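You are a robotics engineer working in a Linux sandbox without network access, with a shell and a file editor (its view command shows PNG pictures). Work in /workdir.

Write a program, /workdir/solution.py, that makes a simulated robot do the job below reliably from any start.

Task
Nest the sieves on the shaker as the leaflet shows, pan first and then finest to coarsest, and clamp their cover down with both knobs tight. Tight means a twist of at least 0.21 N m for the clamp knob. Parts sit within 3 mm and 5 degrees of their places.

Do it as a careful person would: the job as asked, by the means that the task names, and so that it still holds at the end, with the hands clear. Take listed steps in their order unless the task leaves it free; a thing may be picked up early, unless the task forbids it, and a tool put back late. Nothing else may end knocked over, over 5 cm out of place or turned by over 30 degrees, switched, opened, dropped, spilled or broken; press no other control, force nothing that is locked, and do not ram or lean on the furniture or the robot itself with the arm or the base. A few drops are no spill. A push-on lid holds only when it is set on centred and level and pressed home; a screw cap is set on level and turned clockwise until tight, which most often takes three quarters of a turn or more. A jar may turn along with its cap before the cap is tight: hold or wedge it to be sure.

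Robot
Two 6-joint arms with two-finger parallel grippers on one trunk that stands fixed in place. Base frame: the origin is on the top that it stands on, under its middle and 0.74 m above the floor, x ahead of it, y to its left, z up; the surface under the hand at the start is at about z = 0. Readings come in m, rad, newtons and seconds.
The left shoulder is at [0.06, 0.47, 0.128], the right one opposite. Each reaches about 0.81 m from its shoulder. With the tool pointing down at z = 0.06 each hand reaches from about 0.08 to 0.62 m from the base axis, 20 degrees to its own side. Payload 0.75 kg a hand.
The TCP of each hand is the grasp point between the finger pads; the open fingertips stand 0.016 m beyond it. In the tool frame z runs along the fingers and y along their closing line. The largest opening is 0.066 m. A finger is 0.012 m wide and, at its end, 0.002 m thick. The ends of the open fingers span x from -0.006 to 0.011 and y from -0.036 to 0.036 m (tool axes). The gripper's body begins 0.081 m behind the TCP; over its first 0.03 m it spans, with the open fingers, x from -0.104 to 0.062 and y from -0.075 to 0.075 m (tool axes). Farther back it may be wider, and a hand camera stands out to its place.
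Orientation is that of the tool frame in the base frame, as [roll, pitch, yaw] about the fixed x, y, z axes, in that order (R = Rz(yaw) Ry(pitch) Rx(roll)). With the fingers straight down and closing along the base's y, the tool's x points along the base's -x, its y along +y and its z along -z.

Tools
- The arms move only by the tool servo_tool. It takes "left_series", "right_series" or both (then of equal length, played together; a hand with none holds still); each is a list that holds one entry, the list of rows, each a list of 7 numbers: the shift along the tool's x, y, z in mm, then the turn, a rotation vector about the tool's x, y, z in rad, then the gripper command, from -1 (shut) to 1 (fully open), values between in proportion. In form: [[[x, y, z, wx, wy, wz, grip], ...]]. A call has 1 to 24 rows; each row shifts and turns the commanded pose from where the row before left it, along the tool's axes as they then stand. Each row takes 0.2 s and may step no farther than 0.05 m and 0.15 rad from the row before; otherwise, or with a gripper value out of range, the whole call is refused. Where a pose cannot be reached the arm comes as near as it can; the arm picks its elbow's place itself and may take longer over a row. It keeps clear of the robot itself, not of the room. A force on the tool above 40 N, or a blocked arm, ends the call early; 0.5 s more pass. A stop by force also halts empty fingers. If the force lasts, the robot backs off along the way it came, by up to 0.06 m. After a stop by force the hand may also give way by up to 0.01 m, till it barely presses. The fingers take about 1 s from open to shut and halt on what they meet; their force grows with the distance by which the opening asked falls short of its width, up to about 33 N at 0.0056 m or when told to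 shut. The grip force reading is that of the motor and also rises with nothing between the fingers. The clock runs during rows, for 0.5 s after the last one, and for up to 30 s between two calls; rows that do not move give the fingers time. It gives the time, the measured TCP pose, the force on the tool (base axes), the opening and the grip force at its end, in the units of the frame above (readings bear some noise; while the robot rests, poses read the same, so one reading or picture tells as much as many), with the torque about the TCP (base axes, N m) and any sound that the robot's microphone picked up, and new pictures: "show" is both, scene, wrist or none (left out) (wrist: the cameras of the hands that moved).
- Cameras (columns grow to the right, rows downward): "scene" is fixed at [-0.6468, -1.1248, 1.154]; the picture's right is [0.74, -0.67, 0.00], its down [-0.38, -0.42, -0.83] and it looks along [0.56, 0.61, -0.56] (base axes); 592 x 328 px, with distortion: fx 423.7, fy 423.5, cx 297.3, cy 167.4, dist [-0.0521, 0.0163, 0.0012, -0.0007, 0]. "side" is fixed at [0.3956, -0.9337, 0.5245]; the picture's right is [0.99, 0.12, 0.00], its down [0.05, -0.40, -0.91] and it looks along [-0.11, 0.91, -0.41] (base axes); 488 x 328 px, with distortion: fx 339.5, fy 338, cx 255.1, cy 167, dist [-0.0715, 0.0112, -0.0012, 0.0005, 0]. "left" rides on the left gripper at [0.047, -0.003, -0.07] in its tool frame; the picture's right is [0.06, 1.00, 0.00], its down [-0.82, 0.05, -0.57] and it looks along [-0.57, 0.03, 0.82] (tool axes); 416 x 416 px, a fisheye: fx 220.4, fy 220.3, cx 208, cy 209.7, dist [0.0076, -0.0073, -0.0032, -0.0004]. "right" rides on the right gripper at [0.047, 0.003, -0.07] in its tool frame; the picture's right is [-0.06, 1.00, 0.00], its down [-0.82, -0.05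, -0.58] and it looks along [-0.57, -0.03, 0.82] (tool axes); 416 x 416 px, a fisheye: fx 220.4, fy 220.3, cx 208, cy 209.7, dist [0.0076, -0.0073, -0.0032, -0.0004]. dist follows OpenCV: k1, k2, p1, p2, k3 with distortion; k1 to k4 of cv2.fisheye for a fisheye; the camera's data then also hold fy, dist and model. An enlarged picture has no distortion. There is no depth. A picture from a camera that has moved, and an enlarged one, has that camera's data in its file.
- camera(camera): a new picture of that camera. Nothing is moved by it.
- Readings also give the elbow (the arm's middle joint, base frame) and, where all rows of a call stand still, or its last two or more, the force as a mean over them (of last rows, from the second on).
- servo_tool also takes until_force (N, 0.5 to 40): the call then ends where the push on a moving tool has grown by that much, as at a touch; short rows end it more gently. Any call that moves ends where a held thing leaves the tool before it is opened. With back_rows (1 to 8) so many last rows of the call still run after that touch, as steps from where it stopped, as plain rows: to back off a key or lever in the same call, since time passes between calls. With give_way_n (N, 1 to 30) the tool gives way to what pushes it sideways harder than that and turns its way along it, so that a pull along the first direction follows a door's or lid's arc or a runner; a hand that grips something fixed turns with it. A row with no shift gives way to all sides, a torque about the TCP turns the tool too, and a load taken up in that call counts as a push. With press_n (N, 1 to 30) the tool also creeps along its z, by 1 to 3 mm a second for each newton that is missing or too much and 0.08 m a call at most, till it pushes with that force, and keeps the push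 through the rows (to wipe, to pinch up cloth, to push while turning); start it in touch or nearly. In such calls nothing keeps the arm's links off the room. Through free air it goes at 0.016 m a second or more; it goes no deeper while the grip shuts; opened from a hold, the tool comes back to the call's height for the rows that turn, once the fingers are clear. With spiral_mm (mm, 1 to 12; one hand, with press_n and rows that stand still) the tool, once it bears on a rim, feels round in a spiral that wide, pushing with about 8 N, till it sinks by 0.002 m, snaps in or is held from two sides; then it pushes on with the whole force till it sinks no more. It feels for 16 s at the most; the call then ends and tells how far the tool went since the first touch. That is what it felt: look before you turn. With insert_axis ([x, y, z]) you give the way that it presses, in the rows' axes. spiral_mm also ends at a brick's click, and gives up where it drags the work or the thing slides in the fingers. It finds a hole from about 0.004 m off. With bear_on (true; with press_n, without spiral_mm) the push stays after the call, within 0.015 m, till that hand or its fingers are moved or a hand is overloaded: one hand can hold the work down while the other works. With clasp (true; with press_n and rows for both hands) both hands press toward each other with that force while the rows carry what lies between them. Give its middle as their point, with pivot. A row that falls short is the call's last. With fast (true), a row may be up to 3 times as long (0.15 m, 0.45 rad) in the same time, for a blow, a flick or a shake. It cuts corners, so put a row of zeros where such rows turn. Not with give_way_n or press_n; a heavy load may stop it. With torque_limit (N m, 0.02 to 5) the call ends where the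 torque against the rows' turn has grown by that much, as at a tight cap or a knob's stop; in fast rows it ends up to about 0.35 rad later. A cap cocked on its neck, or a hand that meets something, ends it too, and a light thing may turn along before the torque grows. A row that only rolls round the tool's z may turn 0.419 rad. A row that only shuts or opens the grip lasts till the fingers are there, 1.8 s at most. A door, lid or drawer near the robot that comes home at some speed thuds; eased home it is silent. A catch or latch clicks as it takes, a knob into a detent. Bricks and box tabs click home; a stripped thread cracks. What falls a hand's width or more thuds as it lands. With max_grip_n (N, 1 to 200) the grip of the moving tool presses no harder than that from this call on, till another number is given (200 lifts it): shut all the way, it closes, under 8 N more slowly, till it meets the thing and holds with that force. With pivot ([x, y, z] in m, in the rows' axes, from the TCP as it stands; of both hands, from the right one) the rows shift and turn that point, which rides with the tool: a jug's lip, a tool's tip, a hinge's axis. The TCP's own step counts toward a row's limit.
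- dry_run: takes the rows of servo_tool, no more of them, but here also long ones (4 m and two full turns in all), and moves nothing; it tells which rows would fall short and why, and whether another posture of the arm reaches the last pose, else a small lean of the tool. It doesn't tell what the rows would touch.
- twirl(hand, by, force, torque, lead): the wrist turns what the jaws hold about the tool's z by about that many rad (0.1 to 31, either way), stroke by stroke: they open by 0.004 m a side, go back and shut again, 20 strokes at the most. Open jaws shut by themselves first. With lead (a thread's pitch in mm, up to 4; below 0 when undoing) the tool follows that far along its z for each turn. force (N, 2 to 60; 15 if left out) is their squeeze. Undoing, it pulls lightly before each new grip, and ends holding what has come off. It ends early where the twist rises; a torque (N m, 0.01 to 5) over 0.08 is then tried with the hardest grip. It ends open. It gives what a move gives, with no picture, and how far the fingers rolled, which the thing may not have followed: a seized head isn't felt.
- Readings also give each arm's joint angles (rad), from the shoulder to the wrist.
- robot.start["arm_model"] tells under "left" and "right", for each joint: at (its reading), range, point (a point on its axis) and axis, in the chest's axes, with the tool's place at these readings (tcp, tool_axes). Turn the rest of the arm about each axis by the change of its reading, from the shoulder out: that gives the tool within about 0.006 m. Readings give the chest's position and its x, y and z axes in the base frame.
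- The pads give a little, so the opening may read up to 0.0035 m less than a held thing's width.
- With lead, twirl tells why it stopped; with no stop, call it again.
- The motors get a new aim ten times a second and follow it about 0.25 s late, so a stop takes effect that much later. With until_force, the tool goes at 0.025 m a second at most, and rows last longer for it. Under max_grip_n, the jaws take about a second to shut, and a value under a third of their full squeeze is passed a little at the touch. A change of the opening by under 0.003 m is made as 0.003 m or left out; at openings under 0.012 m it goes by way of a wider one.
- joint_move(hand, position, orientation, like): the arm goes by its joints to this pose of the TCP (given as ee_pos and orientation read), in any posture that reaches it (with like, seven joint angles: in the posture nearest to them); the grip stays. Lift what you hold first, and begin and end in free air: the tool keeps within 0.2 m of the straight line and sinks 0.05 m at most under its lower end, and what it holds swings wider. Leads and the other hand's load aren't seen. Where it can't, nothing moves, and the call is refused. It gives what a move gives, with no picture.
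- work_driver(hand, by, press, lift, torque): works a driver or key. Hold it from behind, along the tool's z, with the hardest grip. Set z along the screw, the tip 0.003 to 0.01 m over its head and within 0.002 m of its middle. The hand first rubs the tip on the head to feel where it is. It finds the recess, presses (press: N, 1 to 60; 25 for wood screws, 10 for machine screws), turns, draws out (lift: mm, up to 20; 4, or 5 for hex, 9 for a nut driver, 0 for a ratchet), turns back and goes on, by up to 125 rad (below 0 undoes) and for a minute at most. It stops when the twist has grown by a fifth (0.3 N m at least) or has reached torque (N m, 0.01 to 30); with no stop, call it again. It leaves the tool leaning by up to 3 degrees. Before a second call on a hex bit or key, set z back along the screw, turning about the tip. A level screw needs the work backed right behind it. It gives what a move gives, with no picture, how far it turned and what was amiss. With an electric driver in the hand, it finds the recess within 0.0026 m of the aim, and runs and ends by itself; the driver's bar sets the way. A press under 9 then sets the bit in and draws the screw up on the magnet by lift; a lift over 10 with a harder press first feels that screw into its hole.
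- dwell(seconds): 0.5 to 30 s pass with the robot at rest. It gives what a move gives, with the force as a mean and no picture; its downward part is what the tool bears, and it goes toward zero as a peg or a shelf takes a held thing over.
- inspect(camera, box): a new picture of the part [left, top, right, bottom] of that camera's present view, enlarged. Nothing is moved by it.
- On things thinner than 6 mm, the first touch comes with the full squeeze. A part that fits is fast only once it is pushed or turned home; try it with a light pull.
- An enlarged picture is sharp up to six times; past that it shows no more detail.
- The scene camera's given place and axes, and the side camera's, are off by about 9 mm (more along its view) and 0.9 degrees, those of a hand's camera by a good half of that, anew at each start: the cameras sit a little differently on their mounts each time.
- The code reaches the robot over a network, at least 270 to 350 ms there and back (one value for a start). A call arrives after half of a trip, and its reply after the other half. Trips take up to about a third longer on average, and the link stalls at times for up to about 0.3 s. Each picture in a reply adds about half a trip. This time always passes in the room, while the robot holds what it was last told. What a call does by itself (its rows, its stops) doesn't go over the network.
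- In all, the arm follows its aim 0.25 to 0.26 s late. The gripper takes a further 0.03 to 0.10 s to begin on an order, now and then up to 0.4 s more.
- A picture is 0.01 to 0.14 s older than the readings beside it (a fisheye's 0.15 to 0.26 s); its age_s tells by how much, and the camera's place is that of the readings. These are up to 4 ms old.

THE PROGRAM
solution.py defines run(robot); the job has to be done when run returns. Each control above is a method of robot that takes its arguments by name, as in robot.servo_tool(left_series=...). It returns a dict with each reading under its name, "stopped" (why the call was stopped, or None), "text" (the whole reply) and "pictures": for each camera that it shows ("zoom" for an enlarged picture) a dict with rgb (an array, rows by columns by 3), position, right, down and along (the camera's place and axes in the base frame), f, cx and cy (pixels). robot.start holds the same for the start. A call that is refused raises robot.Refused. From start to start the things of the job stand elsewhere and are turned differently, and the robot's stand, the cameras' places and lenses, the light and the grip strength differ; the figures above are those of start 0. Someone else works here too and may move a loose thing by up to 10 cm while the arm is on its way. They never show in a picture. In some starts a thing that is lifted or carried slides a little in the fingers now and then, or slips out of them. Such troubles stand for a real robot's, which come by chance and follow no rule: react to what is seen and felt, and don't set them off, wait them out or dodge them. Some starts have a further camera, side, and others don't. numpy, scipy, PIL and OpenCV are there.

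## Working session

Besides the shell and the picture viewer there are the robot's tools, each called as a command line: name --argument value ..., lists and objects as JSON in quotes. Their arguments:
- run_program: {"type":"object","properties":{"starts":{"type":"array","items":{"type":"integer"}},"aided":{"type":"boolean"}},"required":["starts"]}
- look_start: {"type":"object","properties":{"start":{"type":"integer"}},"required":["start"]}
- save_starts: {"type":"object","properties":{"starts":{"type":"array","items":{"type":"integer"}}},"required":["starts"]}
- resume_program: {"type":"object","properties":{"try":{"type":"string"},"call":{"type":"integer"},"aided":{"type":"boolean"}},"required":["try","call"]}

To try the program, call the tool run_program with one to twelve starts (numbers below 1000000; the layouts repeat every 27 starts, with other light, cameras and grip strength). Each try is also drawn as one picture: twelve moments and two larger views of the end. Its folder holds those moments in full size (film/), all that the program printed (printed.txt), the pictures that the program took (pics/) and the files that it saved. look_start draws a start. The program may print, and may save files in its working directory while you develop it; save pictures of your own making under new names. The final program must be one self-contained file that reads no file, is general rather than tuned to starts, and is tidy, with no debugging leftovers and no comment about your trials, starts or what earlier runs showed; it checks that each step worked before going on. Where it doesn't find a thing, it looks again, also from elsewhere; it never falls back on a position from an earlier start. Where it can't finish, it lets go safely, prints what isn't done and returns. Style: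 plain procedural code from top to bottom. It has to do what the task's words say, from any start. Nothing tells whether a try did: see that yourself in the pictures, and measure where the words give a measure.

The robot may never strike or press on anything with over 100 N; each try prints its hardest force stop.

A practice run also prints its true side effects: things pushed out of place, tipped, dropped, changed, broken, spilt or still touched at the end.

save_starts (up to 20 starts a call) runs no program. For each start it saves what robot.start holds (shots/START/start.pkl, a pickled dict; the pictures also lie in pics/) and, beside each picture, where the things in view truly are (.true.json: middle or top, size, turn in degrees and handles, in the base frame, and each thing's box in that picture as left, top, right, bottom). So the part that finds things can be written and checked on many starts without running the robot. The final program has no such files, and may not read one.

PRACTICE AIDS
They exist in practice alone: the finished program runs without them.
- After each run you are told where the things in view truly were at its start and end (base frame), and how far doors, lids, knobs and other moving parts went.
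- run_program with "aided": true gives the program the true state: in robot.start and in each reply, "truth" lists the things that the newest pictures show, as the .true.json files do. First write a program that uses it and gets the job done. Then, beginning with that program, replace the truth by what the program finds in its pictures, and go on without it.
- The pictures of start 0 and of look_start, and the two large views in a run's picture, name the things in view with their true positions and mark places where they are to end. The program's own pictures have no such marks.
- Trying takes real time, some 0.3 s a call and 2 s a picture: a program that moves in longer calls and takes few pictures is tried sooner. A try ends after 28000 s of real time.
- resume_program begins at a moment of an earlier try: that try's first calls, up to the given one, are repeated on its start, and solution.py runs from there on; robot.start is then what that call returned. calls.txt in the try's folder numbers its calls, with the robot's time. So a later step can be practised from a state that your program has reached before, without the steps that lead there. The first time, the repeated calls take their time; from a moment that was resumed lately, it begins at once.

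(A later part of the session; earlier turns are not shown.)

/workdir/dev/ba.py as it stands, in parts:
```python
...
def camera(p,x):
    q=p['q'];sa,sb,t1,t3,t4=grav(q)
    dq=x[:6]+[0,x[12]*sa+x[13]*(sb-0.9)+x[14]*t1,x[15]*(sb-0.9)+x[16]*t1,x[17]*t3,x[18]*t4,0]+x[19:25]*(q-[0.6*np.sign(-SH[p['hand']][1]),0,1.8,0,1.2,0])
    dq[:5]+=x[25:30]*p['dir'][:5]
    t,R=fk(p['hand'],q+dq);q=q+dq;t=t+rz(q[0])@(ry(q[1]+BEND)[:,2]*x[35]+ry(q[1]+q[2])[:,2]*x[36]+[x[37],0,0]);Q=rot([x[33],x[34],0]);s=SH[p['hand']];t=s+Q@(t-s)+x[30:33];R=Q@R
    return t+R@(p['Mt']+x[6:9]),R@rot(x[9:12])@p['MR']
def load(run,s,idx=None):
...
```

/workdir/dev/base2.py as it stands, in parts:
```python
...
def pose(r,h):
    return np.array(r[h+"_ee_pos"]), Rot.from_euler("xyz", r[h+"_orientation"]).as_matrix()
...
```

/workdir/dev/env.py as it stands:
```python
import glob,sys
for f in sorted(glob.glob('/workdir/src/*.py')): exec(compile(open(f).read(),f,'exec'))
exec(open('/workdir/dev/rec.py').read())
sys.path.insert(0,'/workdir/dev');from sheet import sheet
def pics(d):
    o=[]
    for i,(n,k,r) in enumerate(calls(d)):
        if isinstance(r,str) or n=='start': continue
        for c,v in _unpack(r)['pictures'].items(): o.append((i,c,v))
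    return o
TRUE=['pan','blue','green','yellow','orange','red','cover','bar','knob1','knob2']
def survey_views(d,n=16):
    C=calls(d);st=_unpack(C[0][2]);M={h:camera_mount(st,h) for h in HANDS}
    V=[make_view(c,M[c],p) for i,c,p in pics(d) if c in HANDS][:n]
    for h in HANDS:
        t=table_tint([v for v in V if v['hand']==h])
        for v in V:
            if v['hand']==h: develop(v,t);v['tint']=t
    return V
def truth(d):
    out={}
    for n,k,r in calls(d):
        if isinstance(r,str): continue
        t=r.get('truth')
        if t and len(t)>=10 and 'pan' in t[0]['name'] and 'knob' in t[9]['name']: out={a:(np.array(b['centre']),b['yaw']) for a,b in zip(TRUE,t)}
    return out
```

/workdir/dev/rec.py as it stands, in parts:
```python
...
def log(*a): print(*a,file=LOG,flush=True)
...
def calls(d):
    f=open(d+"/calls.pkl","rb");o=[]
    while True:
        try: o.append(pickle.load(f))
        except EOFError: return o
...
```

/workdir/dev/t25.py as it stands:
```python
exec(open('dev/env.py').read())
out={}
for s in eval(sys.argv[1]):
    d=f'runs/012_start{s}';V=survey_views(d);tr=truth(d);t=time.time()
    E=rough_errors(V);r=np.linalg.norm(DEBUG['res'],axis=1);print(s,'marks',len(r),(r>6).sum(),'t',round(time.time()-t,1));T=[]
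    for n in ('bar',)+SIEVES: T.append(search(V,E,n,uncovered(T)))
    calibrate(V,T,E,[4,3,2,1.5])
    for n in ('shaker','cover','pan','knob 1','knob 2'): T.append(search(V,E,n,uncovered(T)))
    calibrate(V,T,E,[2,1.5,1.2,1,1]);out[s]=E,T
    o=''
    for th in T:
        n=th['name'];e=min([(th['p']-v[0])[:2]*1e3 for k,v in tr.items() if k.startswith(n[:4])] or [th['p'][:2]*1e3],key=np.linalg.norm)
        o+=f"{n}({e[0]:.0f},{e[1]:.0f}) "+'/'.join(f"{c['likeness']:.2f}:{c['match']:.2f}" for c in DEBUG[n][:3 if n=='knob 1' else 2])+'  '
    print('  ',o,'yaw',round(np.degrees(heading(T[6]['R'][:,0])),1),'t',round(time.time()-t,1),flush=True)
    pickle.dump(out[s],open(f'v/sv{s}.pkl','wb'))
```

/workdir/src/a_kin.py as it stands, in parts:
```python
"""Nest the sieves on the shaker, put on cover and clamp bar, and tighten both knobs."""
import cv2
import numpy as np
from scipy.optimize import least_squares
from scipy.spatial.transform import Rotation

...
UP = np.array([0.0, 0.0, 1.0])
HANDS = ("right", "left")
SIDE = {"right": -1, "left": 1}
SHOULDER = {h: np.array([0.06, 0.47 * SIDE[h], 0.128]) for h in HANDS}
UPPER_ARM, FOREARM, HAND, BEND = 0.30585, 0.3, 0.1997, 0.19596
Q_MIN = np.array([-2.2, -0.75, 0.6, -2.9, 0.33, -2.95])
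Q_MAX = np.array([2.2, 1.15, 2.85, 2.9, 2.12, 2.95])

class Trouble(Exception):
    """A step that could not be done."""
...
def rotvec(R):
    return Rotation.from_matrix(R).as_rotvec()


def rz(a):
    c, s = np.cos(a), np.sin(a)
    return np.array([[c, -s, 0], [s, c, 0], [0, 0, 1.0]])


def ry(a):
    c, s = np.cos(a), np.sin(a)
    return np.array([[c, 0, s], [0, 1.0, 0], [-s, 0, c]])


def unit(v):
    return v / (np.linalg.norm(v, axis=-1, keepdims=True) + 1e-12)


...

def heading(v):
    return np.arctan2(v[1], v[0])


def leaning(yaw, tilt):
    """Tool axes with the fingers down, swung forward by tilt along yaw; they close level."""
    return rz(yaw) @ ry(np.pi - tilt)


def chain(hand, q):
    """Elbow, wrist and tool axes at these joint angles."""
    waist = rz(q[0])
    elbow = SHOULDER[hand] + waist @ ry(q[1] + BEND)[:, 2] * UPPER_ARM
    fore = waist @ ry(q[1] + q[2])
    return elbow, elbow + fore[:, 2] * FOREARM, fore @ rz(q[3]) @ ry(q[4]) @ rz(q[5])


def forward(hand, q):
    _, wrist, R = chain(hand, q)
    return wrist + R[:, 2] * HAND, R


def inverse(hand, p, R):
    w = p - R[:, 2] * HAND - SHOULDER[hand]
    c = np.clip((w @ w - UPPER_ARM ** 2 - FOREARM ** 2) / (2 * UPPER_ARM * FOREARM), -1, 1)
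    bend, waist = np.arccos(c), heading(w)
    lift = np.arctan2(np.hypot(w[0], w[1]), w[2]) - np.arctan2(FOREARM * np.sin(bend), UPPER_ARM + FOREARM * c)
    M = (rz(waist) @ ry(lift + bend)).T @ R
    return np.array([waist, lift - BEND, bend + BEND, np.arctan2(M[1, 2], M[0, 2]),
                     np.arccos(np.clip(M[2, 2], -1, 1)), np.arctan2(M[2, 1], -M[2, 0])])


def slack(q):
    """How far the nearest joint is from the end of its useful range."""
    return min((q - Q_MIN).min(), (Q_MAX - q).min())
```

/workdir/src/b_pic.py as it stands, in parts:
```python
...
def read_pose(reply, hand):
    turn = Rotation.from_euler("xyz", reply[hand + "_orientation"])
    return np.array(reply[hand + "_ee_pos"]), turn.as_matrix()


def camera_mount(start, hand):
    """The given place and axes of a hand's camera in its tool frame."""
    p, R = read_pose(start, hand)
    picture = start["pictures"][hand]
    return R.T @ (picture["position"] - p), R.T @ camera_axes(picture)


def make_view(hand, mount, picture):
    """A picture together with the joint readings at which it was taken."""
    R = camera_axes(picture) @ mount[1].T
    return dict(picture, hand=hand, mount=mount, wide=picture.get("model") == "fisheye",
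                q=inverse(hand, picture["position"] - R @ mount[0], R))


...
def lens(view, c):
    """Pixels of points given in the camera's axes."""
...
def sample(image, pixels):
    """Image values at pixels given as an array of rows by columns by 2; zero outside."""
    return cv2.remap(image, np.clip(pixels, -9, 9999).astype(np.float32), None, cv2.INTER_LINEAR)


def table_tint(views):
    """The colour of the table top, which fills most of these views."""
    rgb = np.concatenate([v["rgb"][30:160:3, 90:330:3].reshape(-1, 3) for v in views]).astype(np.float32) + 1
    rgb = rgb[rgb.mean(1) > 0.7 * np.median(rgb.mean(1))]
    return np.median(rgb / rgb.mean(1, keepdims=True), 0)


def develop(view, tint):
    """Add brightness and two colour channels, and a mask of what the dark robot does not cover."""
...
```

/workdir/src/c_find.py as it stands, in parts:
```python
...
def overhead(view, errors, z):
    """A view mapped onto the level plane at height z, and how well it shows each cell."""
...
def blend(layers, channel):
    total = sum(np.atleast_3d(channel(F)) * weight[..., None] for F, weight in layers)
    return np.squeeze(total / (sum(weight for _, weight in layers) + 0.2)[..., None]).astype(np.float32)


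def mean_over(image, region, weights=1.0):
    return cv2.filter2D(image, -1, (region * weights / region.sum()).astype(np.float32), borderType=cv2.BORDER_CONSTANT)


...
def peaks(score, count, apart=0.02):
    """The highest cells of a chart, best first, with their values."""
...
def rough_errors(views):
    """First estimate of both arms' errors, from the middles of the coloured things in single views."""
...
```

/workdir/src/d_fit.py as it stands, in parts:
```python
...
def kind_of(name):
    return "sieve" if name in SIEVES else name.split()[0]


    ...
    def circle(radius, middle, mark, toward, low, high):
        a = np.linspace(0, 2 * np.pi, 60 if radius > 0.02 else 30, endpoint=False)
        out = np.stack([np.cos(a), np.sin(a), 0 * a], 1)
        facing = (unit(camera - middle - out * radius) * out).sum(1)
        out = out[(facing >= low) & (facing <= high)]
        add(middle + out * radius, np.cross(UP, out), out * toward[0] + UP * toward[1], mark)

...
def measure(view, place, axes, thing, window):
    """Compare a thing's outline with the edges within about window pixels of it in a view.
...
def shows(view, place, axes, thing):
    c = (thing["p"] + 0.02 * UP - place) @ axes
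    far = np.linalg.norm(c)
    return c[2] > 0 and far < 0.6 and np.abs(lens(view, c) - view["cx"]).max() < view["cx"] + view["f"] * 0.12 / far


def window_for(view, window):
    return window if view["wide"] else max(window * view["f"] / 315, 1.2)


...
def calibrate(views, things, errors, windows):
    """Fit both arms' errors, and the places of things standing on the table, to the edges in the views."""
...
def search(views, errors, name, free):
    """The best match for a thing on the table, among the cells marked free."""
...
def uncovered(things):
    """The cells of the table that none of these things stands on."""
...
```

```bash
cd /workdir && for s in $(seq 12 23); do ln -s 013_start$s runs/012_start$s; done; python - <<'E'
s=open('dev/t25.py').read()
s=s.replace('''o+=f"{n}({e[0]:.0f},{e[1]:.0f}) "+'/'.join(f"{c['likeness']:.2f}:{c['match']:.2f}" for c in DEBUG[n][:3 if n=='knob 1' else 2])+'  \'''','''o+=f"{n[:2]}({e[0]:.0f},{e[1]:.0f}) {th['likeness']*100:.0f}:{th['match']*100:.0f} "''').replace("print(s,'marks',len(r),(r>6).sum(),'t',round(time.time()-t,1));","").replace("print('  ',o","print(s,o")
open('dev/t25.py','w').write(s)
E
export OMP_NUM_THREADS=1; (python dev/t25.py 'range(7,16)' > v/o1.txt 2>&1 &  python dev/t25.py 'range(16,24)' > v/o2.txt 2>&1; wait); cat v/o1.txt v/o2.txt
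```

```text
7 ba(-2,3) 80:60 bl(-6,1) 22:56 gr(-1,3) 38:61 ye(-6,4) 47:66 or(-1,4) 19:59 re(-4,2) 39:66 sh(432,-5) 58:62 co(-7,4) 43:68 pa(-1,6) 68:66 kn(-1,5) 89:77 kn(-1,5) 84:74  yaw 0.6 t 23.7
8 ba(1,-2) 78:64 bl(7,-3) 22:59 gr(-1,-3) 40:64 ye(5,-5) 39:68 or(-3,-3) 22:45 re(3,-3) 35:67 sh(436,-16) 57:63 co(7,-5) 45:71 pa(-3,-5) 68:53 kn(3,-4) 93:79 kn(-0,-7) 88:72  yaw -0.7 t 23.0
9 ba(2,-0) 72:59 bl(7,-0) 25:57 gr(1,-1) 31:66 ye(5,-1) 32:58 or(1,-3) 20:68 re(4,-0) 27:62 sh(438,89) 58:62 co(6,-2) 64:75 pa(1,-4) 64:60 kn(3,-0) 94:77 kn(2,-2) 93:75  yaw -0.5 t 23.7
10 ba(-4,1) 82:62 bl(-2,2) 17:49 gr(-4,1) 34:65 ye(-3,1) 36:62 or(-5,1) 27:72 re(-3,1) 32:60 sh(431,41) 62:62 co(-2,1) 46:68 pa(-5,-2) 71:74 kn(-4,0) 87:86 kn(-5,-1) 89:83  yaw -0.3 t 22.8
11 ba(-3,1) 85:63 bl(1,1) 25:53 gr(-5,-1) 39:67 ye(-0,-1) 35:61 or(-5,0) 27:70 re(-2,2) 32:63 sh(432,39) 59:59 co(2,0) 46:62 pa(-6,-1) 74:71 kn(-6,-3) 84:70 kn(-6,-2) 82:67  yaw -0.5 t 20.3
12 ba(-2,-2) 76:61 bl(-5,-4) 29:52 gr(-1,-1) 33:62 ye(-4,-2) 36:46 or(-1,1) 24:65 re(-4,-3) 35:49 sh(382,39) 59:61 co(-5,-1) 53:72 pa(-3,2) 65:63 kn(-1,0) 84:70 kn(-2,0) 82:64  yaw 0.5 t 21.9
13 ba(-1,1) 64:70 bl(1,1) 25:60 gr(0,1) 37:72 ye(1,0) 43:59 or(0,1) 27:66 re(-0,1) 40:68 sh(335,-60) 60:65 co(1,1) 45:73 pa(-0,-0) 74:71 kn(1,1) 93:77 kn(0,1) 90:77  yaw -0.1 t 20.4
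14 ba(-1,-2) 79:65 bl(2,-1) 24:51 gr(-2,-2) 36:70 ye(1,-2) 38:71 or(-1,-2) 24:73 re(0,-1) 34:66 sh(434,37) 59:62 co(2,-2) 55:72 pa(-2,-3) 71:76 kn(-2,-3) 88:83 kn(-2,-3) 78:73  yaw -0.1 t 22.6
15 ba(1,-0) 69:68 bl(1,-1) 20:52 gr(2,-0) 41:65 ye(1,-0) 41:72 or(3,0) 11:64 re(1,-0) 33:68 sh(387,-10) 59:61 co(1,1) 42:71 pa(2,1) 69:61 kn(2,1) 79:66 kn(2,1) 68:63  yaw 0.1 t 20.9
16 ba(2,-3) 81:52 bl(4,-4) 28:45 gr(1,-2) 37:55 ye(4,-6) 36:69 or(2,-6) 41:60 re(3,-4) 31:67 sh(437,35) 58:58 co(5,-5) 55:68 pa(-3,-3) 79:66 kn(-0,-4) 89:77 kn(0,-4) 79:72  yaw -0.5 t 22.3
17 ba(-5,-1) 84:64 bl(-5,-2) 33:51 gr(-5,-2) 36:58 ye(-6,-1) 27:70 or(-4,-2) 36:58 re(-5,-1) 24:74 sh(430,90) 64:63 co(-6,-0) 60:72 pa(-5,-0) 67:72 kn(-5,-0) 86:79 kn(-4,-1) 84:72  yaw 0.1 t 21.4
18 ba(6,-0) 79:64 bl(6,1) 29:47 gr(5,0) 31:63 ye(7,-0) 34:65 or(5,0) 24:73 re(7,1) 35:68 sh(441,40) 59:59 co(9,1) 53:68 pa(5,-1) 68:74 kn(6,-1) 91:82 kn(4,-1) 92:81  yaw -0.2 t 21.8
19 ba(3,-0) 73:66 bl(-2,2) 27:56 gr(5,2) 37:64 ye(2,4) 37:58 or(8,3) 29:58 re(-0,1) 27:58 sh(438,43) 58:64 co(-1,4) 46:69 pa(7,3) 69:71 kn(3,1) 94:82 kn(4,2) 90:81  yaw 0.6 t 21.2
20 ba(1,-0) 79:64 bl(-2,-0) 23:55 gr(2,-1) 34:59 ye(-0,1) 41:62 or(2,0) 26:57 re(-1,-0) 28:70 sh(436,41) 60:64 co(-1,1) 56:78 pa(2,1) 65:71 kn(2,1) 89:80 kn(2,0) 85:81  yaw 0.4 t 22.0
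21 ba(-1,-0) 75:59 bl(-3,2) 23:59 gr(0,2) 42:66 ye(-1,2) 44:67 or(-0,1) 30:73 re(-2,1) 29:69 sh(434,42) 62:68 co(-3,3) 43:73 pa(1,0) 70:76 kn(-1,1) 96:89 kn(-0,1) 96:88  yaw 0.0 t 21.8
22 ba(3,-3) 76:56 bl(5,-3) 20:49 gr(2,-2) 34:65 ye(4,-5) 34:55 or(-0,-2) 22:77 re(4,-2) 39:52 sh(438,36) 59:64 co(5,-3) 46:68 pa(-0,-4) 72:71 kn(1,-2) 91:75 kn(1,-3) 85:75  yaw -0.4 t 23.0
23 ba(1,2) 79:64 bl(0,1) 20:56 gr(1,2) 40:68 ye(1,3) 36:59 or(2,2) 28:74 re(1,3) 32:65 sh(436,42) 62:68 co(2,4) 63:81 pa(2,2) 79:83 kn(1,2) 87:87 kn(2,2) 87:85  yaw -0.0 t 21.3
```

```bash
cd /workdir && cat > dev/t26.py <<'E'
exec(open('dev/env.py').read())
ims=[]
GRID=np.stack(np.meshgrid(np.arange(0.9,-0.3,-0.002),np.arange(0.8,-0.8,-0.002),[0.0],indexing='ij'),-1)[:,:,0].astype(np.float32)
for s in (0,13,17,12):
    V=survey_views(f'runs/012_start{s}');E,T=pickle.load(open(f'v/sv{s}.pkl','rb'));L=[]
    for v in V:
        place,axes=eye(v,E[v['hand']]);ray=GRID-place;u=lens(v,ray@axes)
        ok=(u[...,1]<160)&(u[...,1]>0)&(np.hypot(u[...,0]-208,u[...,1]-210)<235)&(abs(u[...,0]-208)<206)|(sample(v['open'],u)>0.5)
        ok&=((ray@axes)[...,2]>0.05)
        a=sample(v['rgb'],u).astype(np.float32);a[~ok]=np.nan;L.append(a)
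    import warnings;warnings.simplefilter('ignore')
    im=np.nan_to_num(np.nanpercentile(np.array(L)[:,::1,::1],50,axis=0) if 0 else np.nanmedian(np.array(L),axis=0)).astype(np.uint8)
    for x in np.arange(-0.2,0.9,0.1):
        for y in np.arange(-0.7,0.8,0.1): cv2.circle(im,(int(round((0.8-y)/0.002)),int(round((0.9-x)/0.002))),2,(255,0,0) if abs(x)<1e-6 or abs(y)<1e-6 else (0,255,255),-1)
    ims.append(im)
cv2.imwrite('v/a.png',np.vstack([np.hstack(ims[:2]),np.hstack(ims[2:])])[...,::-1])
E
python dev/t26.py
```

```text
(no output)
```

View /workdir/v/a.png

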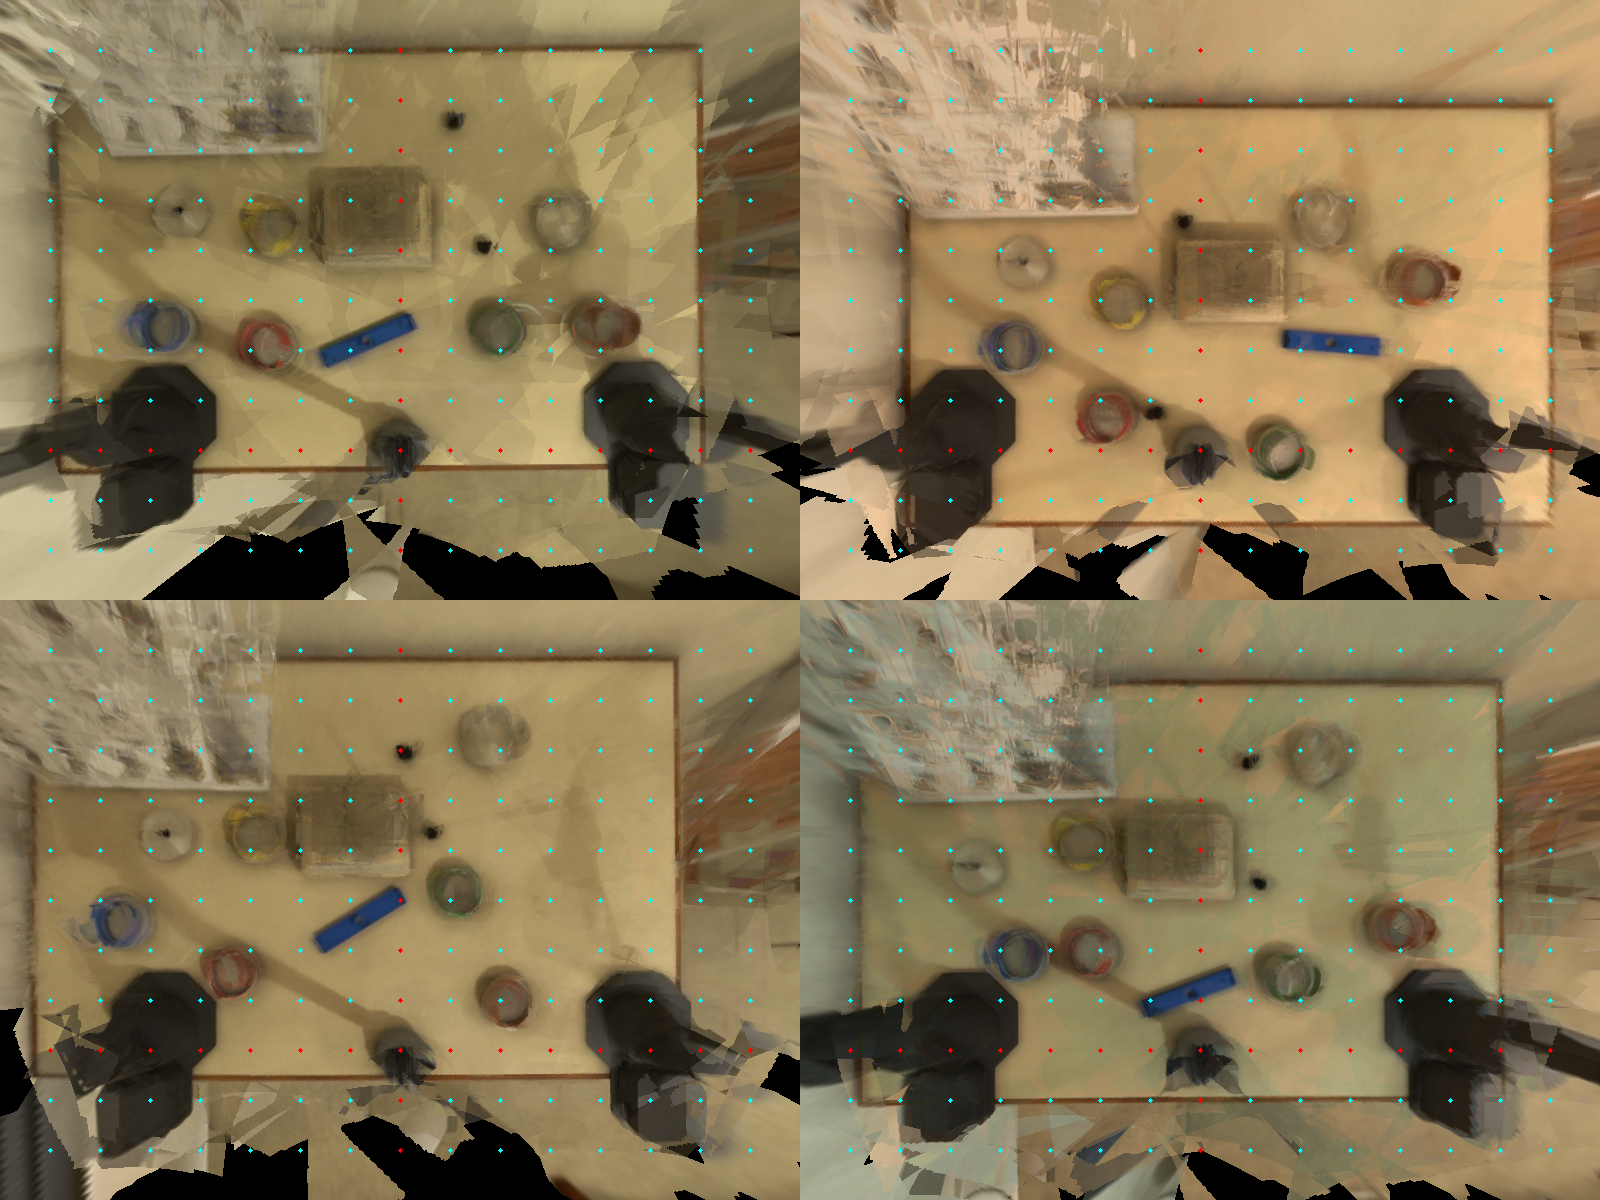

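```bash
cd /workdir && python - <<'E'
s=open('src/a_kin.py').read()
a=s.index('def rz(a):');b=s.index('def unit(v):')
s=s[:a]+'''def rz(a):
    R = np.zeros(np.shape(a) + (3, 3))
    R[..., 0, 0] = R[..., 1, 1] = np.cos(a)
    R[..., 1, 0], R[..., 0, 1], R[..., 2, 2] = np.sin(a), -np.sin(a), 1
    return R


def ry(a):
    return rz(a)[..., [1, 2, 0], :][..., [1, 2, 0]]


'''+s[b:]
a=s.index('def heading(v):')
s=s[:a]+'''def heading(v):
    return np.arctan2(v[..., 1], v[..., 0])


def leaning(yaw, tilt):
    """Tool axes with the fingers down, swung forward by tilt along yaw; they close level."""
    return rz(yaw) @ ry(np.pi - tilt)


def chain(hand, q):
    """Elbow, wrist and tool axes at these joint angles (one set or many)."""
    q = np.moveaxis(q, -1, 0)
    elbow = SHOULDER[hand] + (rz(q[0]) @ ry(q[1] + BEND))[..., 2] * UPPER_ARM
    fore = rz(q[0]) @ ry(q[1] + q[2])
    return elbow, elbow + fore[..., 2] * FOREARM, fore @ rz(q[3]) @ ry(q[4]) @ rz(q[5])


def forward(hand, q):
    _, wrist, R = chain(hand, q)
    return wrist + R[..., 2] * HAND, R


def inverse(hand, p, R):
    w = p - R[..., 2] * HAND - SHOULDER[hand]
    c = np.clip(((w * w).sum(-1) - UPPER_ARM ** 2 - FOREARM ** 2) / (2 * UPPER_ARM * FOREARM), -1, 1)
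    bend, waist = np.arccos(c), heading(w)
    lift = (np.arctan2(np.hypot(w[..., 0], w[..., 1]), w[..., 2])
            - np.arctan2(FOREARM * np.sin(bend), UPPER_ARM + FOREARM * c))
    M = np.swapaxes(rz(waist) @ ry(lift + bend), -1, -2) @ R
    return np.stack([waist, lift - BEND, bend + BEND, heading(M[..., 2]), np.arccos(np.clip(M[..., 2, 2], -1, 1)),
                     np.arctan2(M[..., 2, 1], -M[..., 2, 0])], -1)


def slack(q):
    """How far the nearest joint is from the end of its useful range."""
    return np.minimum(q - Q_MIN, Q_MAX - q).min(-1)


'''
s=s.replace('''import cv2
import numpy as np
from scipy.optimize import least_squares
''','''from types import SimpleNamespace

import cv2
import numpy as np
from scipy.optimize import least_squares
from scipy.sparse.csgraph import dijkstra
''')
s=s.replace("Q_MIN = np.array([-2.2, -0.75, 0.6, -2.9, 0.33, -2.95])\nQ_MAX = np.array([2.2, 1.15, 2.85, 2.9, 2.12, 2.95])","Q_MIN = np.array([-2.2, -0.8, 0.6, -2.9, 0.33, -2.9])\nQ_MAX = np.array([2.2, 1.15, 2.85, 2.9, 2.1, 2.9])")
open('src/a_kin.py','w').write(s)
E
cat > src/e_room.py <<'E'
# ---------------------------------------------------------------- keeping clear

OPEN = 0.066
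# Spheres that cover the hand, in mm: x, y, z in the tool frame and radius. A finger's y counts from its pad.
FINGER = np.array([(2, 2, 10, 7), (2, 5, -2, 9), (2, 9, -17, 13), (2, 15, -40, 18), (0, 20, -65, 22)]) / 1000
PALM = np.array([(0, y, -103, 30) for y in (-55, -28, 0, 28, 55)]
                + [(50, 0, -78, 22), (30, 0, -100, 20), (-45, 0, -110, 35), (-80, 0, -105, 28), (-60, 0, -150, 35),
                   (0, 0, -150, 38), (0, 0, -200, 42)]) / 1000
# Upright blocks that cover each thing, in mm: x, y, half length, half width, rounding, top.
BLOCKS = {"sieve": [(0, 0, 0, 0, 51, 30)], "pan": [(0, 0, 0, 0, 51, 30)], "knob": [(0, 0, 0, 0, 15, 21)],
          "cover": [(0, 0, 0, 0, 51, 9), (0, 0, 0, 0, 9, 29)], "bar": [(0, 0, 96, 18, 0, 12)],
          "shaker": [(0, 0, 82, 112, 0, 55), (0, 0, 62, 94, 0, 65), (0, 0, 0, 0, 54, 73),
                     (0, 80, 0, 0, 4, 238), (0, -80, 0, 0, 4, 238)]}


def load_spheres(name):
    """Spheres that cover a carried thing, in its own axes."""
    a = np.arange(16) * np.pi / 8
    if name == "bar":
        return np.array([(x, y, 0.006, 0.009) for x in np.linspace(-0.088, 0.088, 12) for y in (-0.01, 0.01)])
    if kind_of(name) == "knob":
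        return np.array([(0, 0, 0.012, 0.015)])
    return np.stack([0.043 * np.cos(a), 0.043 * np.sin(a), 0 * a + 0.009, 0 * a + 0.009], 1)


def body(hand, q, opening, load=None):
    """Middles and radii of spheres that cover hand, load and forearm; the fingers' come first."""
    finger = FINGER + [0, opening / 2, 0, 0]
    spheres = [finger, finger * [1, -1, 1, 1], PALM]
    if load:
        own = load_spheres(load["name"])
        spheres.append(np.hstack([own[:, :3] @ load["R"].T + load["p"], own[:, 3:]]))
    spheres = np.vstack(spheres)
    elbow, wrist, R = chain(hand, q)
    middles = (wrist + R[..., 2] * HAND)[..., None, :] + spheres[:, :3] @ np.swapaxes(R, -1, -2)
    arm = elbow[..., None, :] + (wrist - elbow)[..., None, :] * np.linspace(0, 0.8, 5)[:, None]
    return np.concatenate([middles, arm], -2), np.append(spheres[:, 3], [0.055, 0.045, 0.045, 0.045, 0.045])


def obstacles(cell, skip=()):
    """The room and the things in it as upright blocks: x, y, heading, half length, half width, rounding, top."""
    x, y, _ = cell.things["shaker"]["p"]
    blocks = [(0, 0, 0, 2, 2, 0, 0), (0, 0, 0, 0, 0, 0.055, 1), (x + 0.85, 0, 0, 0.5, 2, 0, 1), (0, y + 1.15, 0, 2, 0.5, 0, 1)]
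    for shoulder in SHOULDER.values():
        blocks += [(*shoulder[:2], 0, 0, 0, 0.11, 0.025), (*shoulder[:2], 0, 0, 0, 0.075, 0.2)]
    blocks += [(cell.leaflet[0] + 0.1 + 0.5 * z, cell.leaflet[1] + 0.25, 0, 0.1, 0.25, 0, z + 0.07) for z in (0, 0.07, 0.14, 0.2)]
    for name, thing in cell.things.items():
        if name not in skip:
            for dx, dy, length, width, rounding, top in np.array(BLOCKS[kind_of(name)]) / 1000:
                middle = thing["p"] + thing["R"] @ [dx, dy, 0]
                blocks.append((*middle[:2], heading(thing["R"][:, 0]), length, width, rounding, thing["p"][2] + top))
    return np.array(blocks)


def distance(blocks, points):
    """Distance from each point to the nearest block; below zero inside it."""
    x, y, turn, length, width, rounding, top = blocks.T
    dx, dy, above = points[..., :1] - x, points[..., 1:2] - y, points[..., 2:] - top
    a = np.abs(dx * np.cos(turn) + dy * np.sin(turn)) - length
    b = np.abs(dy * np.cos(turn) - dx * np.sin(turn)) - width
    beside = np.hypot(a.clip(0), b.clip(0)) + np.maximum(a, b).clip(None, 0) - rounding
    return (np.hypot(beside.clip(0), above.clip(0)) + np.maximum(beside, above).clip(None, 0)).min(-1)


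def other(hand):
    return HANDS[1 - HANDS.index(hand)]


def joints(cell, hand):
    """The true joint angles."""
    return cell.arm[hand].q + cell.errors[hand][:6]


def clearance(cell, hand, q, opening, load=None, skip=(), tips=True):
    """The free gap round the arm at these true joint angles; below zero also where a joint is out of range."""
    middles, radii = body(hand, q, opening, load)
    gaps = distance(obstacles(cell, skip), middles) - radii
    if not tips:
        gaps[..., [0, 1, 5, 6]] = 1
    fellow = cell.arm[other(hand)]
    theirs, their_radii = body(other(hand), joints(cell, other(hand)), fellow.opening, fellow.load)
    between = np.linalg.norm(middles[..., None, :] - theirs, axis=-1) - radii[:, None] - their_radii - 0.02
    return np.where(slack(q - cell.errors[hand][:6]) < 0, -1, np.minimum(gaps.min(-1), between.min((-1, -2))))


def between(a, b, step):
    return np.linspace(a, b, int(np.ceil(np.abs(b - a).max() / step)) + 1)


def route(ends, samples, to_joints, gap, toll):
    """The cheapest chain of free straight legs from one end to the other by way of some samples, as joint angles."""
    wanted = min(0.015, gap(to_joints(ends)).min() - 0.002)
    nodes = np.vstack([ends, samples[gap(to_joints(samples)) > 0.025][:250]])
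    cost = np.linalg.norm(nodes[:, None] - nodes, axis=2) * (toll(nodes)[:, None] + toll(nodes)) + 0.03
    legs = {}
    for _ in range(1500):
        total, previous = dijkstra(cost, indices=1, return_predecessors=True)
        if not np.isfinite(total[0]):
            break
        order = [0]
        while order[-1] != 1:
            order.append(previous[order[-1]])
        for i, j in zip(order, order[1:]):
            if (i, j) not in legs:
                states = between(nodes[i], nodes[j], 0.006)
                q = to_joints(states)
                away = np.linalg.norm(states[:, None] - ends, axis=2).min(1)
                needed = np.minimum(wanted + 0.15 * away, 0.015)
                legs[i, j] = q
                if (gap(q) < needed).any() or np.abs(np.diff(q, axis=0)).max(initial=0) > 0.15:
                    cost[i, j] = cost[j, i] = np.inf
                    break
        else:
            return [legs[pair] for pair in zip(order, order[1:])]
    raise Trouble("no free path")


JOINT_REACH = np.array([0.5, 0.5, 0.4, 0.2, 0.2, 0.12])


def free_route(cell, hand, goal, opening):
    """A path for the empty hand."""
    ends = np.array([joints(cell, hand), goal])
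    samples = ends[0] + cell.random.random((900, 1)) * (ends[1] - ends[0])
    samples += cell.random.normal(size=(900, 6)) * [0.3, 0.25, 0.3, 0.4, 0.35, 0.4] + [0, -0.15, 0, 0, 0, 0]
    return route(ends * JOINT_REACH, samples * JOINT_REACH, lambda s: s / JOINT_REACH,
                 lambda q: clearance(cell, hand, q, opening), lambda s: np.ones(len(s)))


def level_route(cell, hand, p, R):
    """A low path on which the load stays level, to this tool pose."""
    arm = cell.arm[hand]
    here, turned = forward(hand, joints(cell, hand))
    turn = rotvec(R @ turned.T)[2]
    ends = np.array([[*here, 0], [*p, 0.1 * turn]])
    samples = ends[0] + cell.random.random((1500, 1)) * (ends[1] - ends[0])
    samples += cell.random.normal(size=(1500, 4)) * [0.09, 0.09, 0.06, 0.04]
    return route(ends, samples, lambda s: inverse(hand, s[:, :3], rz(s[:, 3] / 0.1 - turn) @ R),
                 lambda q: clearance(cell, hand, q, arm.opening, arm.load), lambda s: 0.3 + 6 * s[:, 2].clip(0))


E
cat > src/f_move.py <<'E'
# ---------------------------------------------------------------- moving

def note(cell, reply):
    """Keep the readings of a reply."""
    for hand, arm in cell.arm.items():
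        if hand + "_joint angles" in reply:
            flip = -SIDE[hand]
            arm.q = np.array(reply[hand + "_joint angles"])[[0, 1, 3, 4, 5, 6]] * [flip, 1, 1, flip, 1, flip]
            arm.q = inverse(hand, *read_pose(reply, hand))
            arm.width = reply[hand + "_gripper_width"]
            arm.torque = np.array(reply[hand + "_wrist_torque"])
            arm.force = np.array(reply[hand + "_force"])
    return reply


def tool(cell, hand):
    """The true pose of the tool."""
    return forward(hand, joints(cell, hand))


def friction(q):
    """By how much each joint's aim must lead it: a share for its weight, and one toward the way it moves."""
    weight = 0.021 * np.sin(q[1] + BEND) + 0.01 * np.sin(q[1] + q[2])
    return (np.array([0, -weight, -0.0095, 0, -0.003, 0]),
            np.array([0.004, 0.0065 + 0.28 * abs(weight), 0.0095, 0.004, 0.004, 0.005]))


def send(cell, hand, aims, **options):
    """Run the arm through these aims, given as joint readings. Tells whether it ran them all."""
    arm, rows = cell.arm[hand], []
    p0, R0 = forward(hand, arm.aim)
    for p, R in zip(*forward(hand, np.array(aims))):
        rows.append([*(R0.T @ (p - p0) * 1000).tolist(), *rotvec(R0.T @ R).tolist(), 2 * arm.opening / OPEN - 1])
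        p0, R0 = p, R
    for first in range(0, len(rows), 24):
        reply = note(cell, cell.robot.servo_tool(**{hand + "_series": [rows[first:first + 24]]}, **options))
        if reply["stopped"] or any("out of reach" in key for key in reply):
            arm.aim, arm.side, arm.lost = arm.q, np.zeros(6), True
            return False
    arm.aim = aims[-1]
    return True


def jump(cell, hand, q):
    """Go by the joints to these readings, which also makes the aim known again."""
    arm, (p, R) = cell.arm[hand], forward(hand, q)
    arm.side = np.sign(q - arm.q)
    note(cell, cell.robot.joint_move(hand=hand, position=p.tolist(), orientation=Rotation.from_matrix(R).as_euler("xyz").tolist()))
    arm.aim, arm.lost = q, False


def follow(cell, hand, legs, step=0.028, **options):
    """Follow legs of true joint angles in rows of this length, leading each joint by its friction."""
    arm, aims = cell.arm[hand], []
    last = arm.q
    for leg in legs:
        p, R = forward(hand, leg)
        turned = Rotation.from_matrix(R[1:] @ np.swapaxes(R[:-1], 1, 2)).magnitude() if len(leg) > 1 else []
        rows = np.cumsum([0, *np.maximum(np.linalg.norm(np.diff(p, axis=0), axis=1), np.multiply(turned, 0.28)) / step])
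        for at in np.linspace(0, rows[-1], max(int(np.ceil(rows[-1])), 1) + 1)[1:]:
            q = np.array([np.interp(at, rows, column) for column in leg.T]) - cell.errors[hand][:6]
            moves = np.abs(q - last) > 0.002
            arm.side, last = np.where(moves, np.sign(q - last), arm.side), np.where(moves, q, last)
            lead, band = friction(q)
            aims.append(q + lead + band * arm.side)
    return send(cell, hand, shorten(hand, arm.aim, aims), **options)


def shorten(hand, first, aims):
    """Split the steps between aims that would be too long for one row."""
    out = []
    for a, b in zip([first, *aims], aims):
        (p0, R0), (p1, R1) = forward(hand, a), forward(hand, b)
        count = int(max(np.linalg.norm(p1 - p0) / 0.046, np.linalg.norm(rotvec(R1 @ R0.T)) / 0.138)) + 1
        out.extend(np.linspace(a, b, count + 1)[1:])
    return out


def line(cell, hand, p, R, step=0.015, **options):
    """Move the tool straight to a pose."""
    p0, R0 = tool(cell, hand)
    share = np.linspace(0, 1, 25)[:, None]
    turns = Rotation.from_rotvec(share * rotvec(R @ R0.T)).as_matrix()
    leg = inverse(hand, p0 + share * (p - p0), turns @ R0)
    if slack(leg[-1] - cell.errors[hand][:6]) < -0.09:
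        raise Trouble("out of reach")
    return follow(cell, hand, [leg], step, **options)


def settle(cell, hand, p, R, points, within=0.0005, tries=8):
    """Work off the last error of the tool's pose, judged at these points of the tool frame. Gives what is left."""
    arm, goal = cell.arm[hand], p + points @ R.T

    def miss(q):
        at, turned = forward(hand, q)
        return np.append(goal - at - points @ turned.T, 0.025 * rotvec(R @ turned.T))

    for attempt in range(tries + 1):
        q = joints(cell, hand)
        error = miss(q)
        left = np.linalg.norm(error.reshape(-1, 3), axis=1).max()
        DEBUG.setdefault("settle", []).append(round(left * 1000, 1))
        if left < within or attempt == tries:
            return left
        J = np.stack([error - miss(q + step) for step in np.eye(6) * 1e-6], 1) / 1e-6
        exact = np.linalg.lstsq(J, error, rcond=None)[0]
        sticky = (np.abs(exact) < [0.004, 0.003, 0, 0, 0, 0]) & ((exact * arm.side < 0) | (np.arange(6) == 0))
        change = np.linalg.solve(J.T @ J + np.diag(np.where(sticky, 1e3, 1e-5)), J.T @ error).clip(-0.02, 0.02)
        side = np.where(np.abs(change) > 0.0007, np.sign(change), arm.side)
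        aim = arm.aim + change * (side * change > 0) + 0.75 * friction(q)[1] * (side - arm.side)
        arm.side = side
        if not send(cell, hand, shorten(hand, arm.aim, [aim, aim])):
            return 1.0


def set_opening(cell, hand, opening, **options):
    arm = cell.arm[hand]
    arm.opening = opening
    return send(cell, hand, [arm.aim] * 2, **options)


def travel(cell, hand, goal):
    """Take the empty hand to these true joint angles."""
    arm = cell.arm[hand]
    if arm.lost:
        jump(cell, hand, arm.q + friction(arm.q)[0])
    if not follow(cell, hand, free_route(cell, hand, goal, arm.opening)):
        raise Trouble("the arm was stopped on its way")


# ---------------------------------------------------------------- looking

def snapshot(cell, hand, rest=0.5):
    """A picture from a hand's camera, once the arm has come to rest."""
    note(cell, cell.robot.dwell(seconds=rest))
    view = make_view(hand, cell.mount[hand], cell.robot.camera(camera=hand)["pictures"][hand])
    return develop(view, cell.tint[hand]) if hand in cell.tint else view


def close_up(cell, view, point, radius):
    """An enlarged picture of a point that the present wide view shows."""
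    place, axes = eye(view, cell.errors[view["hand"]])
    half = int(np.clip(view["f"] * radius / np.linalg.norm(point - place), 35, 150))
    u, v = np.clip(lens(view, (point - place) @ axes), half + 1, len(view["rgb"]) - half - 2).astype(int).tolist()
    picture = cell.robot.inspect(camera=view["hand"], box=[u - half, v - half, u + half, v + half])["pictures"]["zoom"]
    return develop(make_view(view["hand"], view["mount"], picture), cell.tint[view["hand"]])


def viewpoints(cell, hand, point, near, far, low, high, skip=()):
    """Free postures from which a hand's camera sees a point, within a range of distance and of height angle."""
    count, (offset, mounted) = 3000, cell.mount[hand]
    around, up = cell.random.uniform(-np.pi, np.pi, count), cell.random.uniform(low, high, count)
    toward = leaning(around, np.pi / 2 - up)
    places = point - toward[..., 2] * cell.random.uniform(near, far, (count, 1))
    R = toward @ rz(cell.random.normal(0, 0.7, count)) @ ry(cell.random.uniform(-0.05, 0.25, count))
    q = inverse(hand, places - R @ offset, R)
    usable = (slack(q) > 0.05) & (q[:, 2] > 0.9)
    q, places = q[usable], places[usable]
    rays = places[:, None] + (point - places)[:, None] * np.linspace(0, 0.85, 20)[:, None]
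    usable = (clearance(cell, hand, q, OPEN) > 0.03) & (distance(obstacles(cell, skip), rays).min(1) > 0.003)
    return q[usable], places[usable]


SURVEY = np.array([[-0.29, -0.44, 2.17, 0.57, 1.36, -1.02], [0.55, -0.06, 1.32, -0.28, 2.02, -1.19],
                   [0.68, 0.23, 1.02, 0.26, 1.47, -0.8], [1.19, -0.29, 1.7, -0.13, 1.95, 0.07],
                   [1.0, 0.0, 1.24, 0.35, 1.68, 1.17], [1.01, -0.27, 1.74, 0.27, 1.73, 1.33],
                   [0.59, -0.26, 1.63, 0.37, 1.88, 0.66], [0.3, 0.21, 0.97, 0.31, 2.08, 0.83]])
PARKED = np.array([0.0, -0.4, 1.75, 0, 1.6, 0])
LOOSE = ("bar",) + SIEVES + ("cover", "pan", "knob 1", "knob 2")


def mirrored(hand, q):
    return q * [-SIDE[hand], 1, 1, -SIDE[hand], 1, -SIDE[hand]]


def find_leaflet(views, errors):
    """The near right corner of the leaflet's foot."""
    paper = blend([overhead(v, errors[v["hand"]], 0.01) for v in views], lambda F: np.clip(F[..., 2] / 0.06 - 1, 0, 1))
    strip = np.abs(KERNEL_Y) < 0.12
    front = (mean_over(paper, strip & (KERNEL_X > 0) & (KERNEL_X < 0.05))
             - mean_over(paper, strip & (KERNEL_X < 0) & (KERNEL_X > -0.02)))
    end = (mean_over(paper, (KERNEL_Y > 0) & (KERNEL_X > 0) & (KERNEL_X < 0.05))
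           - mean_over(paper, (KERNEL_Y < 0) & (KERNEL_Y > -0.03) & (KERNEL_X > 0) & (KERNEL_X < 0.05)))
    x, y, _ = peaks(front * (GRID[..., 1] > 0.2), 1)[0][0]
    return peaks(end * (np.abs(GRID[..., 0] - x) < 0.03) * (GRID[..., 1] < y), 1)[0][0][1::-1][::-1] * [0, 1] + [x - 0.012, -0.01]


def survey(cell):
    """Look the table over with both hands; find the things and the arms' errors."""
    views = []
    for hand in HANDS:
        taken = []
        for q in SURVEY:
            jump(cell, hand, mirrored(hand, q))
            taken.append(snapshot(cell, hand))
        jump(cell, hand, mirrored(hand, PARKED))
        cell.tint[hand] = table_tint(taken)
        views += [develop(view, cell.tint[hand]) for view in taken]
    cell.errors = rough_errors(views)
    for names, windows in ((LOOSE[:6], [4, 3, 2, 1.5]), (("shaker",) + LOOSE[6:], [2, 1.5, 1.2, 1])):
        for name in names:
            cell.things[name] = search(views, cell.errors, name, uncovered(cell.things.values()))
        calibrate(views, list(cell.things.values()), cell.errors, windows)
    cell.leaflet = find_leaflet(views, cell.errors)
    cell.views = views


def study_shaker(cell):
    """Look closely at the shaker from several sides, to know it and the arms' errors best where it counts."""
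    shaker = cell.things["shaker"]
    for hand in HANDS:
        q, places = viewpoints(cell, hand, shaker["p"] + 0.13 * UP, 0.17, 0.26, 0.1, 1.2, skip=["shaker"])
        chosen = [np.linalg.norm(q - joints(cell, hand), axis=1).argmin()] if len(q) else []
        while 0 < len(chosen) < 4:
            spread = np.linalg.norm(np.hstack([places, 0.06 * q])[:, None] - np.hstack([places, 0.06 * q])[chosen], axis=2)
            chosen.append(spread.min(1).argmax())
        for k in chosen:
            travel(cell, hand, q[k])
            view = snapshot(cell, hand)
            cell.views += [view, close_up(cell, view, shaker["p"] + 0.07 * UP, 0.065)]
        travel(cell, hand, mirrored(hand, PARKED))
    calibrate(cell.views, list(cell.things.values()), cell.errors, [2, 1.5, 1.2, 1, 1, 1])


def new_cell(robot):
    """All that is known about the robot and the things round it."""
    cell = SimpleNamespace(robot=robot, things={}, tint={}, random=np.random.default_rng(0),
                           errors={hand: np.zeros(12) for hand in HANDS},
                           mount={hand: camera_mount(robot.start, hand) for hand in HANDS},
                           arm={hand: SimpleNamespace(opening=OPEN, load=None, lost=True) for hand in HANDS})
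    note(cell, robot.start)
    return cell


E
cat >> dev/rec.py <<'E'
def save(cell,tag):
    d=dict(vars(cell));r=d.pop('robot');d['views']=[{k:v for k,v in w.items() if k not in('F','open')} for w in d.get('views',[])]
    pickle.dump(d,open(f'cell_{tag}.pkl','wb'));log('SAVED',tag,'call',r.n+getattr(cell,'n0',0),'clock',r.last.get('clock'))
def restore(path,robot,dev=False):
    cell=SimpleNamespace(**pickle.load(open(path,'rb')));cell.robot=robot
    if dev:
        for v in cell.views: develop(v,cell.tint[v['hand']])
    return cell
def drawn(view,errors,things,k=2,w=1.5):
    im=cv2.resize(view['rgb'],None,fx=k,fy=k,interpolation=cv2.INTER_CUBIC).copy();place,axes=eye(view,errors[view['hand']])
    for t in things:
        if not shows(view,place,axes,t): continue
        ww=window_for(view,w);P,_,off,clear,ins=measure(view,place,axes,t,ww)
        for u,o,c,i in zip(lens(view,(P-place)@axes),off,clear,ins):
            if i: cv2.circle(im,tuple(np.int32(np.clip(((u+0.5)*k-0.5)*16,-1e6,1e6))),20,(0,255,255) if c>0.3 and abs(o)<ww else (255,0,255),-1,cv2.LINE_AA,4)
    return im
E
cat > dev/t27.py <<'E'
exec(open('dev/env.py').read())
for s in range(0,24,2):
    V=survey_views(f'runs/012_start{s}');E,T=pickle.load(open(f'v/sv{s}.pkl','rb'));t=[x for x in calls(f'runs/012_start{s}')[-1][2].get('truth') or [] if 'leaf' in x['name']] or [x for c in calls(f'runs/012_start{s}') for x in c[2].get('truth') or [] if 'leaf' in x['name']]
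    print(s,find_leaflet(V,E),np.array(t[0]['centre'][:2])-[0.097,0.21],t[0]['yaw'])
E
python dev/t27.py
```

```text
0 [0.567 0.326] [0.582 0.15 ] -90.0
2 [ 0.519 -0.121] [0.557 0.132] -84.0
4 [0.552 0.329] [0.572 0.149] -92.0
6 [0.534 0.404] [0.56  0.214] -93.0
8 [0.564 0.332] [0.571 0.157] -93.0
10 [0.537 0.347] [0.558 0.168] -91.0
12 [0.48  0.341] [0.502 0.171] -89.0
14 [0.546 0.428] [0.557 0.236] -97.0
16 [0.525 0.266] [0.544 0.114] -87.0
18 [0.567 0.392] [0.577 0.211] -91.0
20 [0.507 0.413] [0.524 0.229] -93.0
22 [0.561 0.374] [0.575 0.203] -89.0
```

```bash
cd /workdir && python - <<'E'
s=open('src/f_move.py').read()
a=s.index('def find_leaflet');b=s.index('def survey(')
s=s[:a]+'''def find_leaflet(views, errors, free):
    """The near right corner of the leaflet's foot: the paper is the largest patch that is bluer than the table."""
    blue = blend([overhead(v, errors[v["hand"]], 0.005) for v in views], lambda F: F[..., 2])
    paper = cv2.morphologyEx(((blue > 0.07) & free).astype(np.uint8), cv2.MORPH_OPEN, np.ones((5, 5), np.uint8))
    labels = cv2.connectedComponents(paper * (GRID[..., 1] > 0))[1]
    patch = GRID[labels == np.bincount(labels.ravel(), minlength=2)[1:].argmax() + 1]
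    if len(patch) < 500:
        raise Trouble("the leaflet was not found")
    x = np.percentile(patch[:, 0], 0.5)
    return np.array([x, patch[patch[:, 0] < x + 0.06, 1].min()]) - 0.005


'''+s[b:]
s=s.replace("find_leaflet(views, cell.errors)","find_leaflet(views, cell.errors, uncovered(cell.things.values()))")
open('src/f_move.py','w').write(s)
E
sed -i 's/find_leaflet(V,E)/find_leaflet(V,E,uncovered(T))/; s/range(0,24,2)/range(24)/' dev/t27.py; python dev/t27.py
```

```text
0 [0.583 0.145] [0.582 0.15 ] -90.0
1 [0.565 0.124] [0.567 0.139] -91.0
2 [0.532 0.112] [0.557 0.132] -84.0
3 [0.553 0.22 ] [0.557 0.237] -92.0
4 [0.562 0.145] [0.572 0.149] -92.0
5 [0.559 0.16 ] [0.565 0.174] -87.0
6 [0.538 0.214] [0.56  0.214] -93.0
7 [0.547 0.145] [0.564 0.151] -88.0
8 [0.565 0.142] [0.571 0.157] -93.0
9 [0.556 0.148] [0.559 0.164] -88.0
10 [0.55 0.16] [0.558 0.168] -91.0
11 [0.568 0.103] [0.574 0.122] -88.0
12 [0.493 0.157] [0.502 0.171] -89.0
13 [-0.107  0.586] [0.464 0.129] -89.0
14 [0.538 0.232] [0.557 0.236] -97.0
15 [0.514 0.085] [0.519 0.102] -92.0
16 [0.541 0.091] [0.544 0.114] -87.0
17 [0.514 0.25 ] [0.526 0.26 ] -91.0
18 [0.58  0.202] [0.577 0.211] -91.0
19 [0.565 0.205] [0.572 0.21 ] -90.0
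20 [0.514 0.223] [0.524 0.229] -93.0
21 [0.559 0.196] [0.568 0.199] -91.0
22 [0.574 0.187] [0.575 0.203] -89.0
23 [0.553 0.193] [0.557 0.198] -91.0
```

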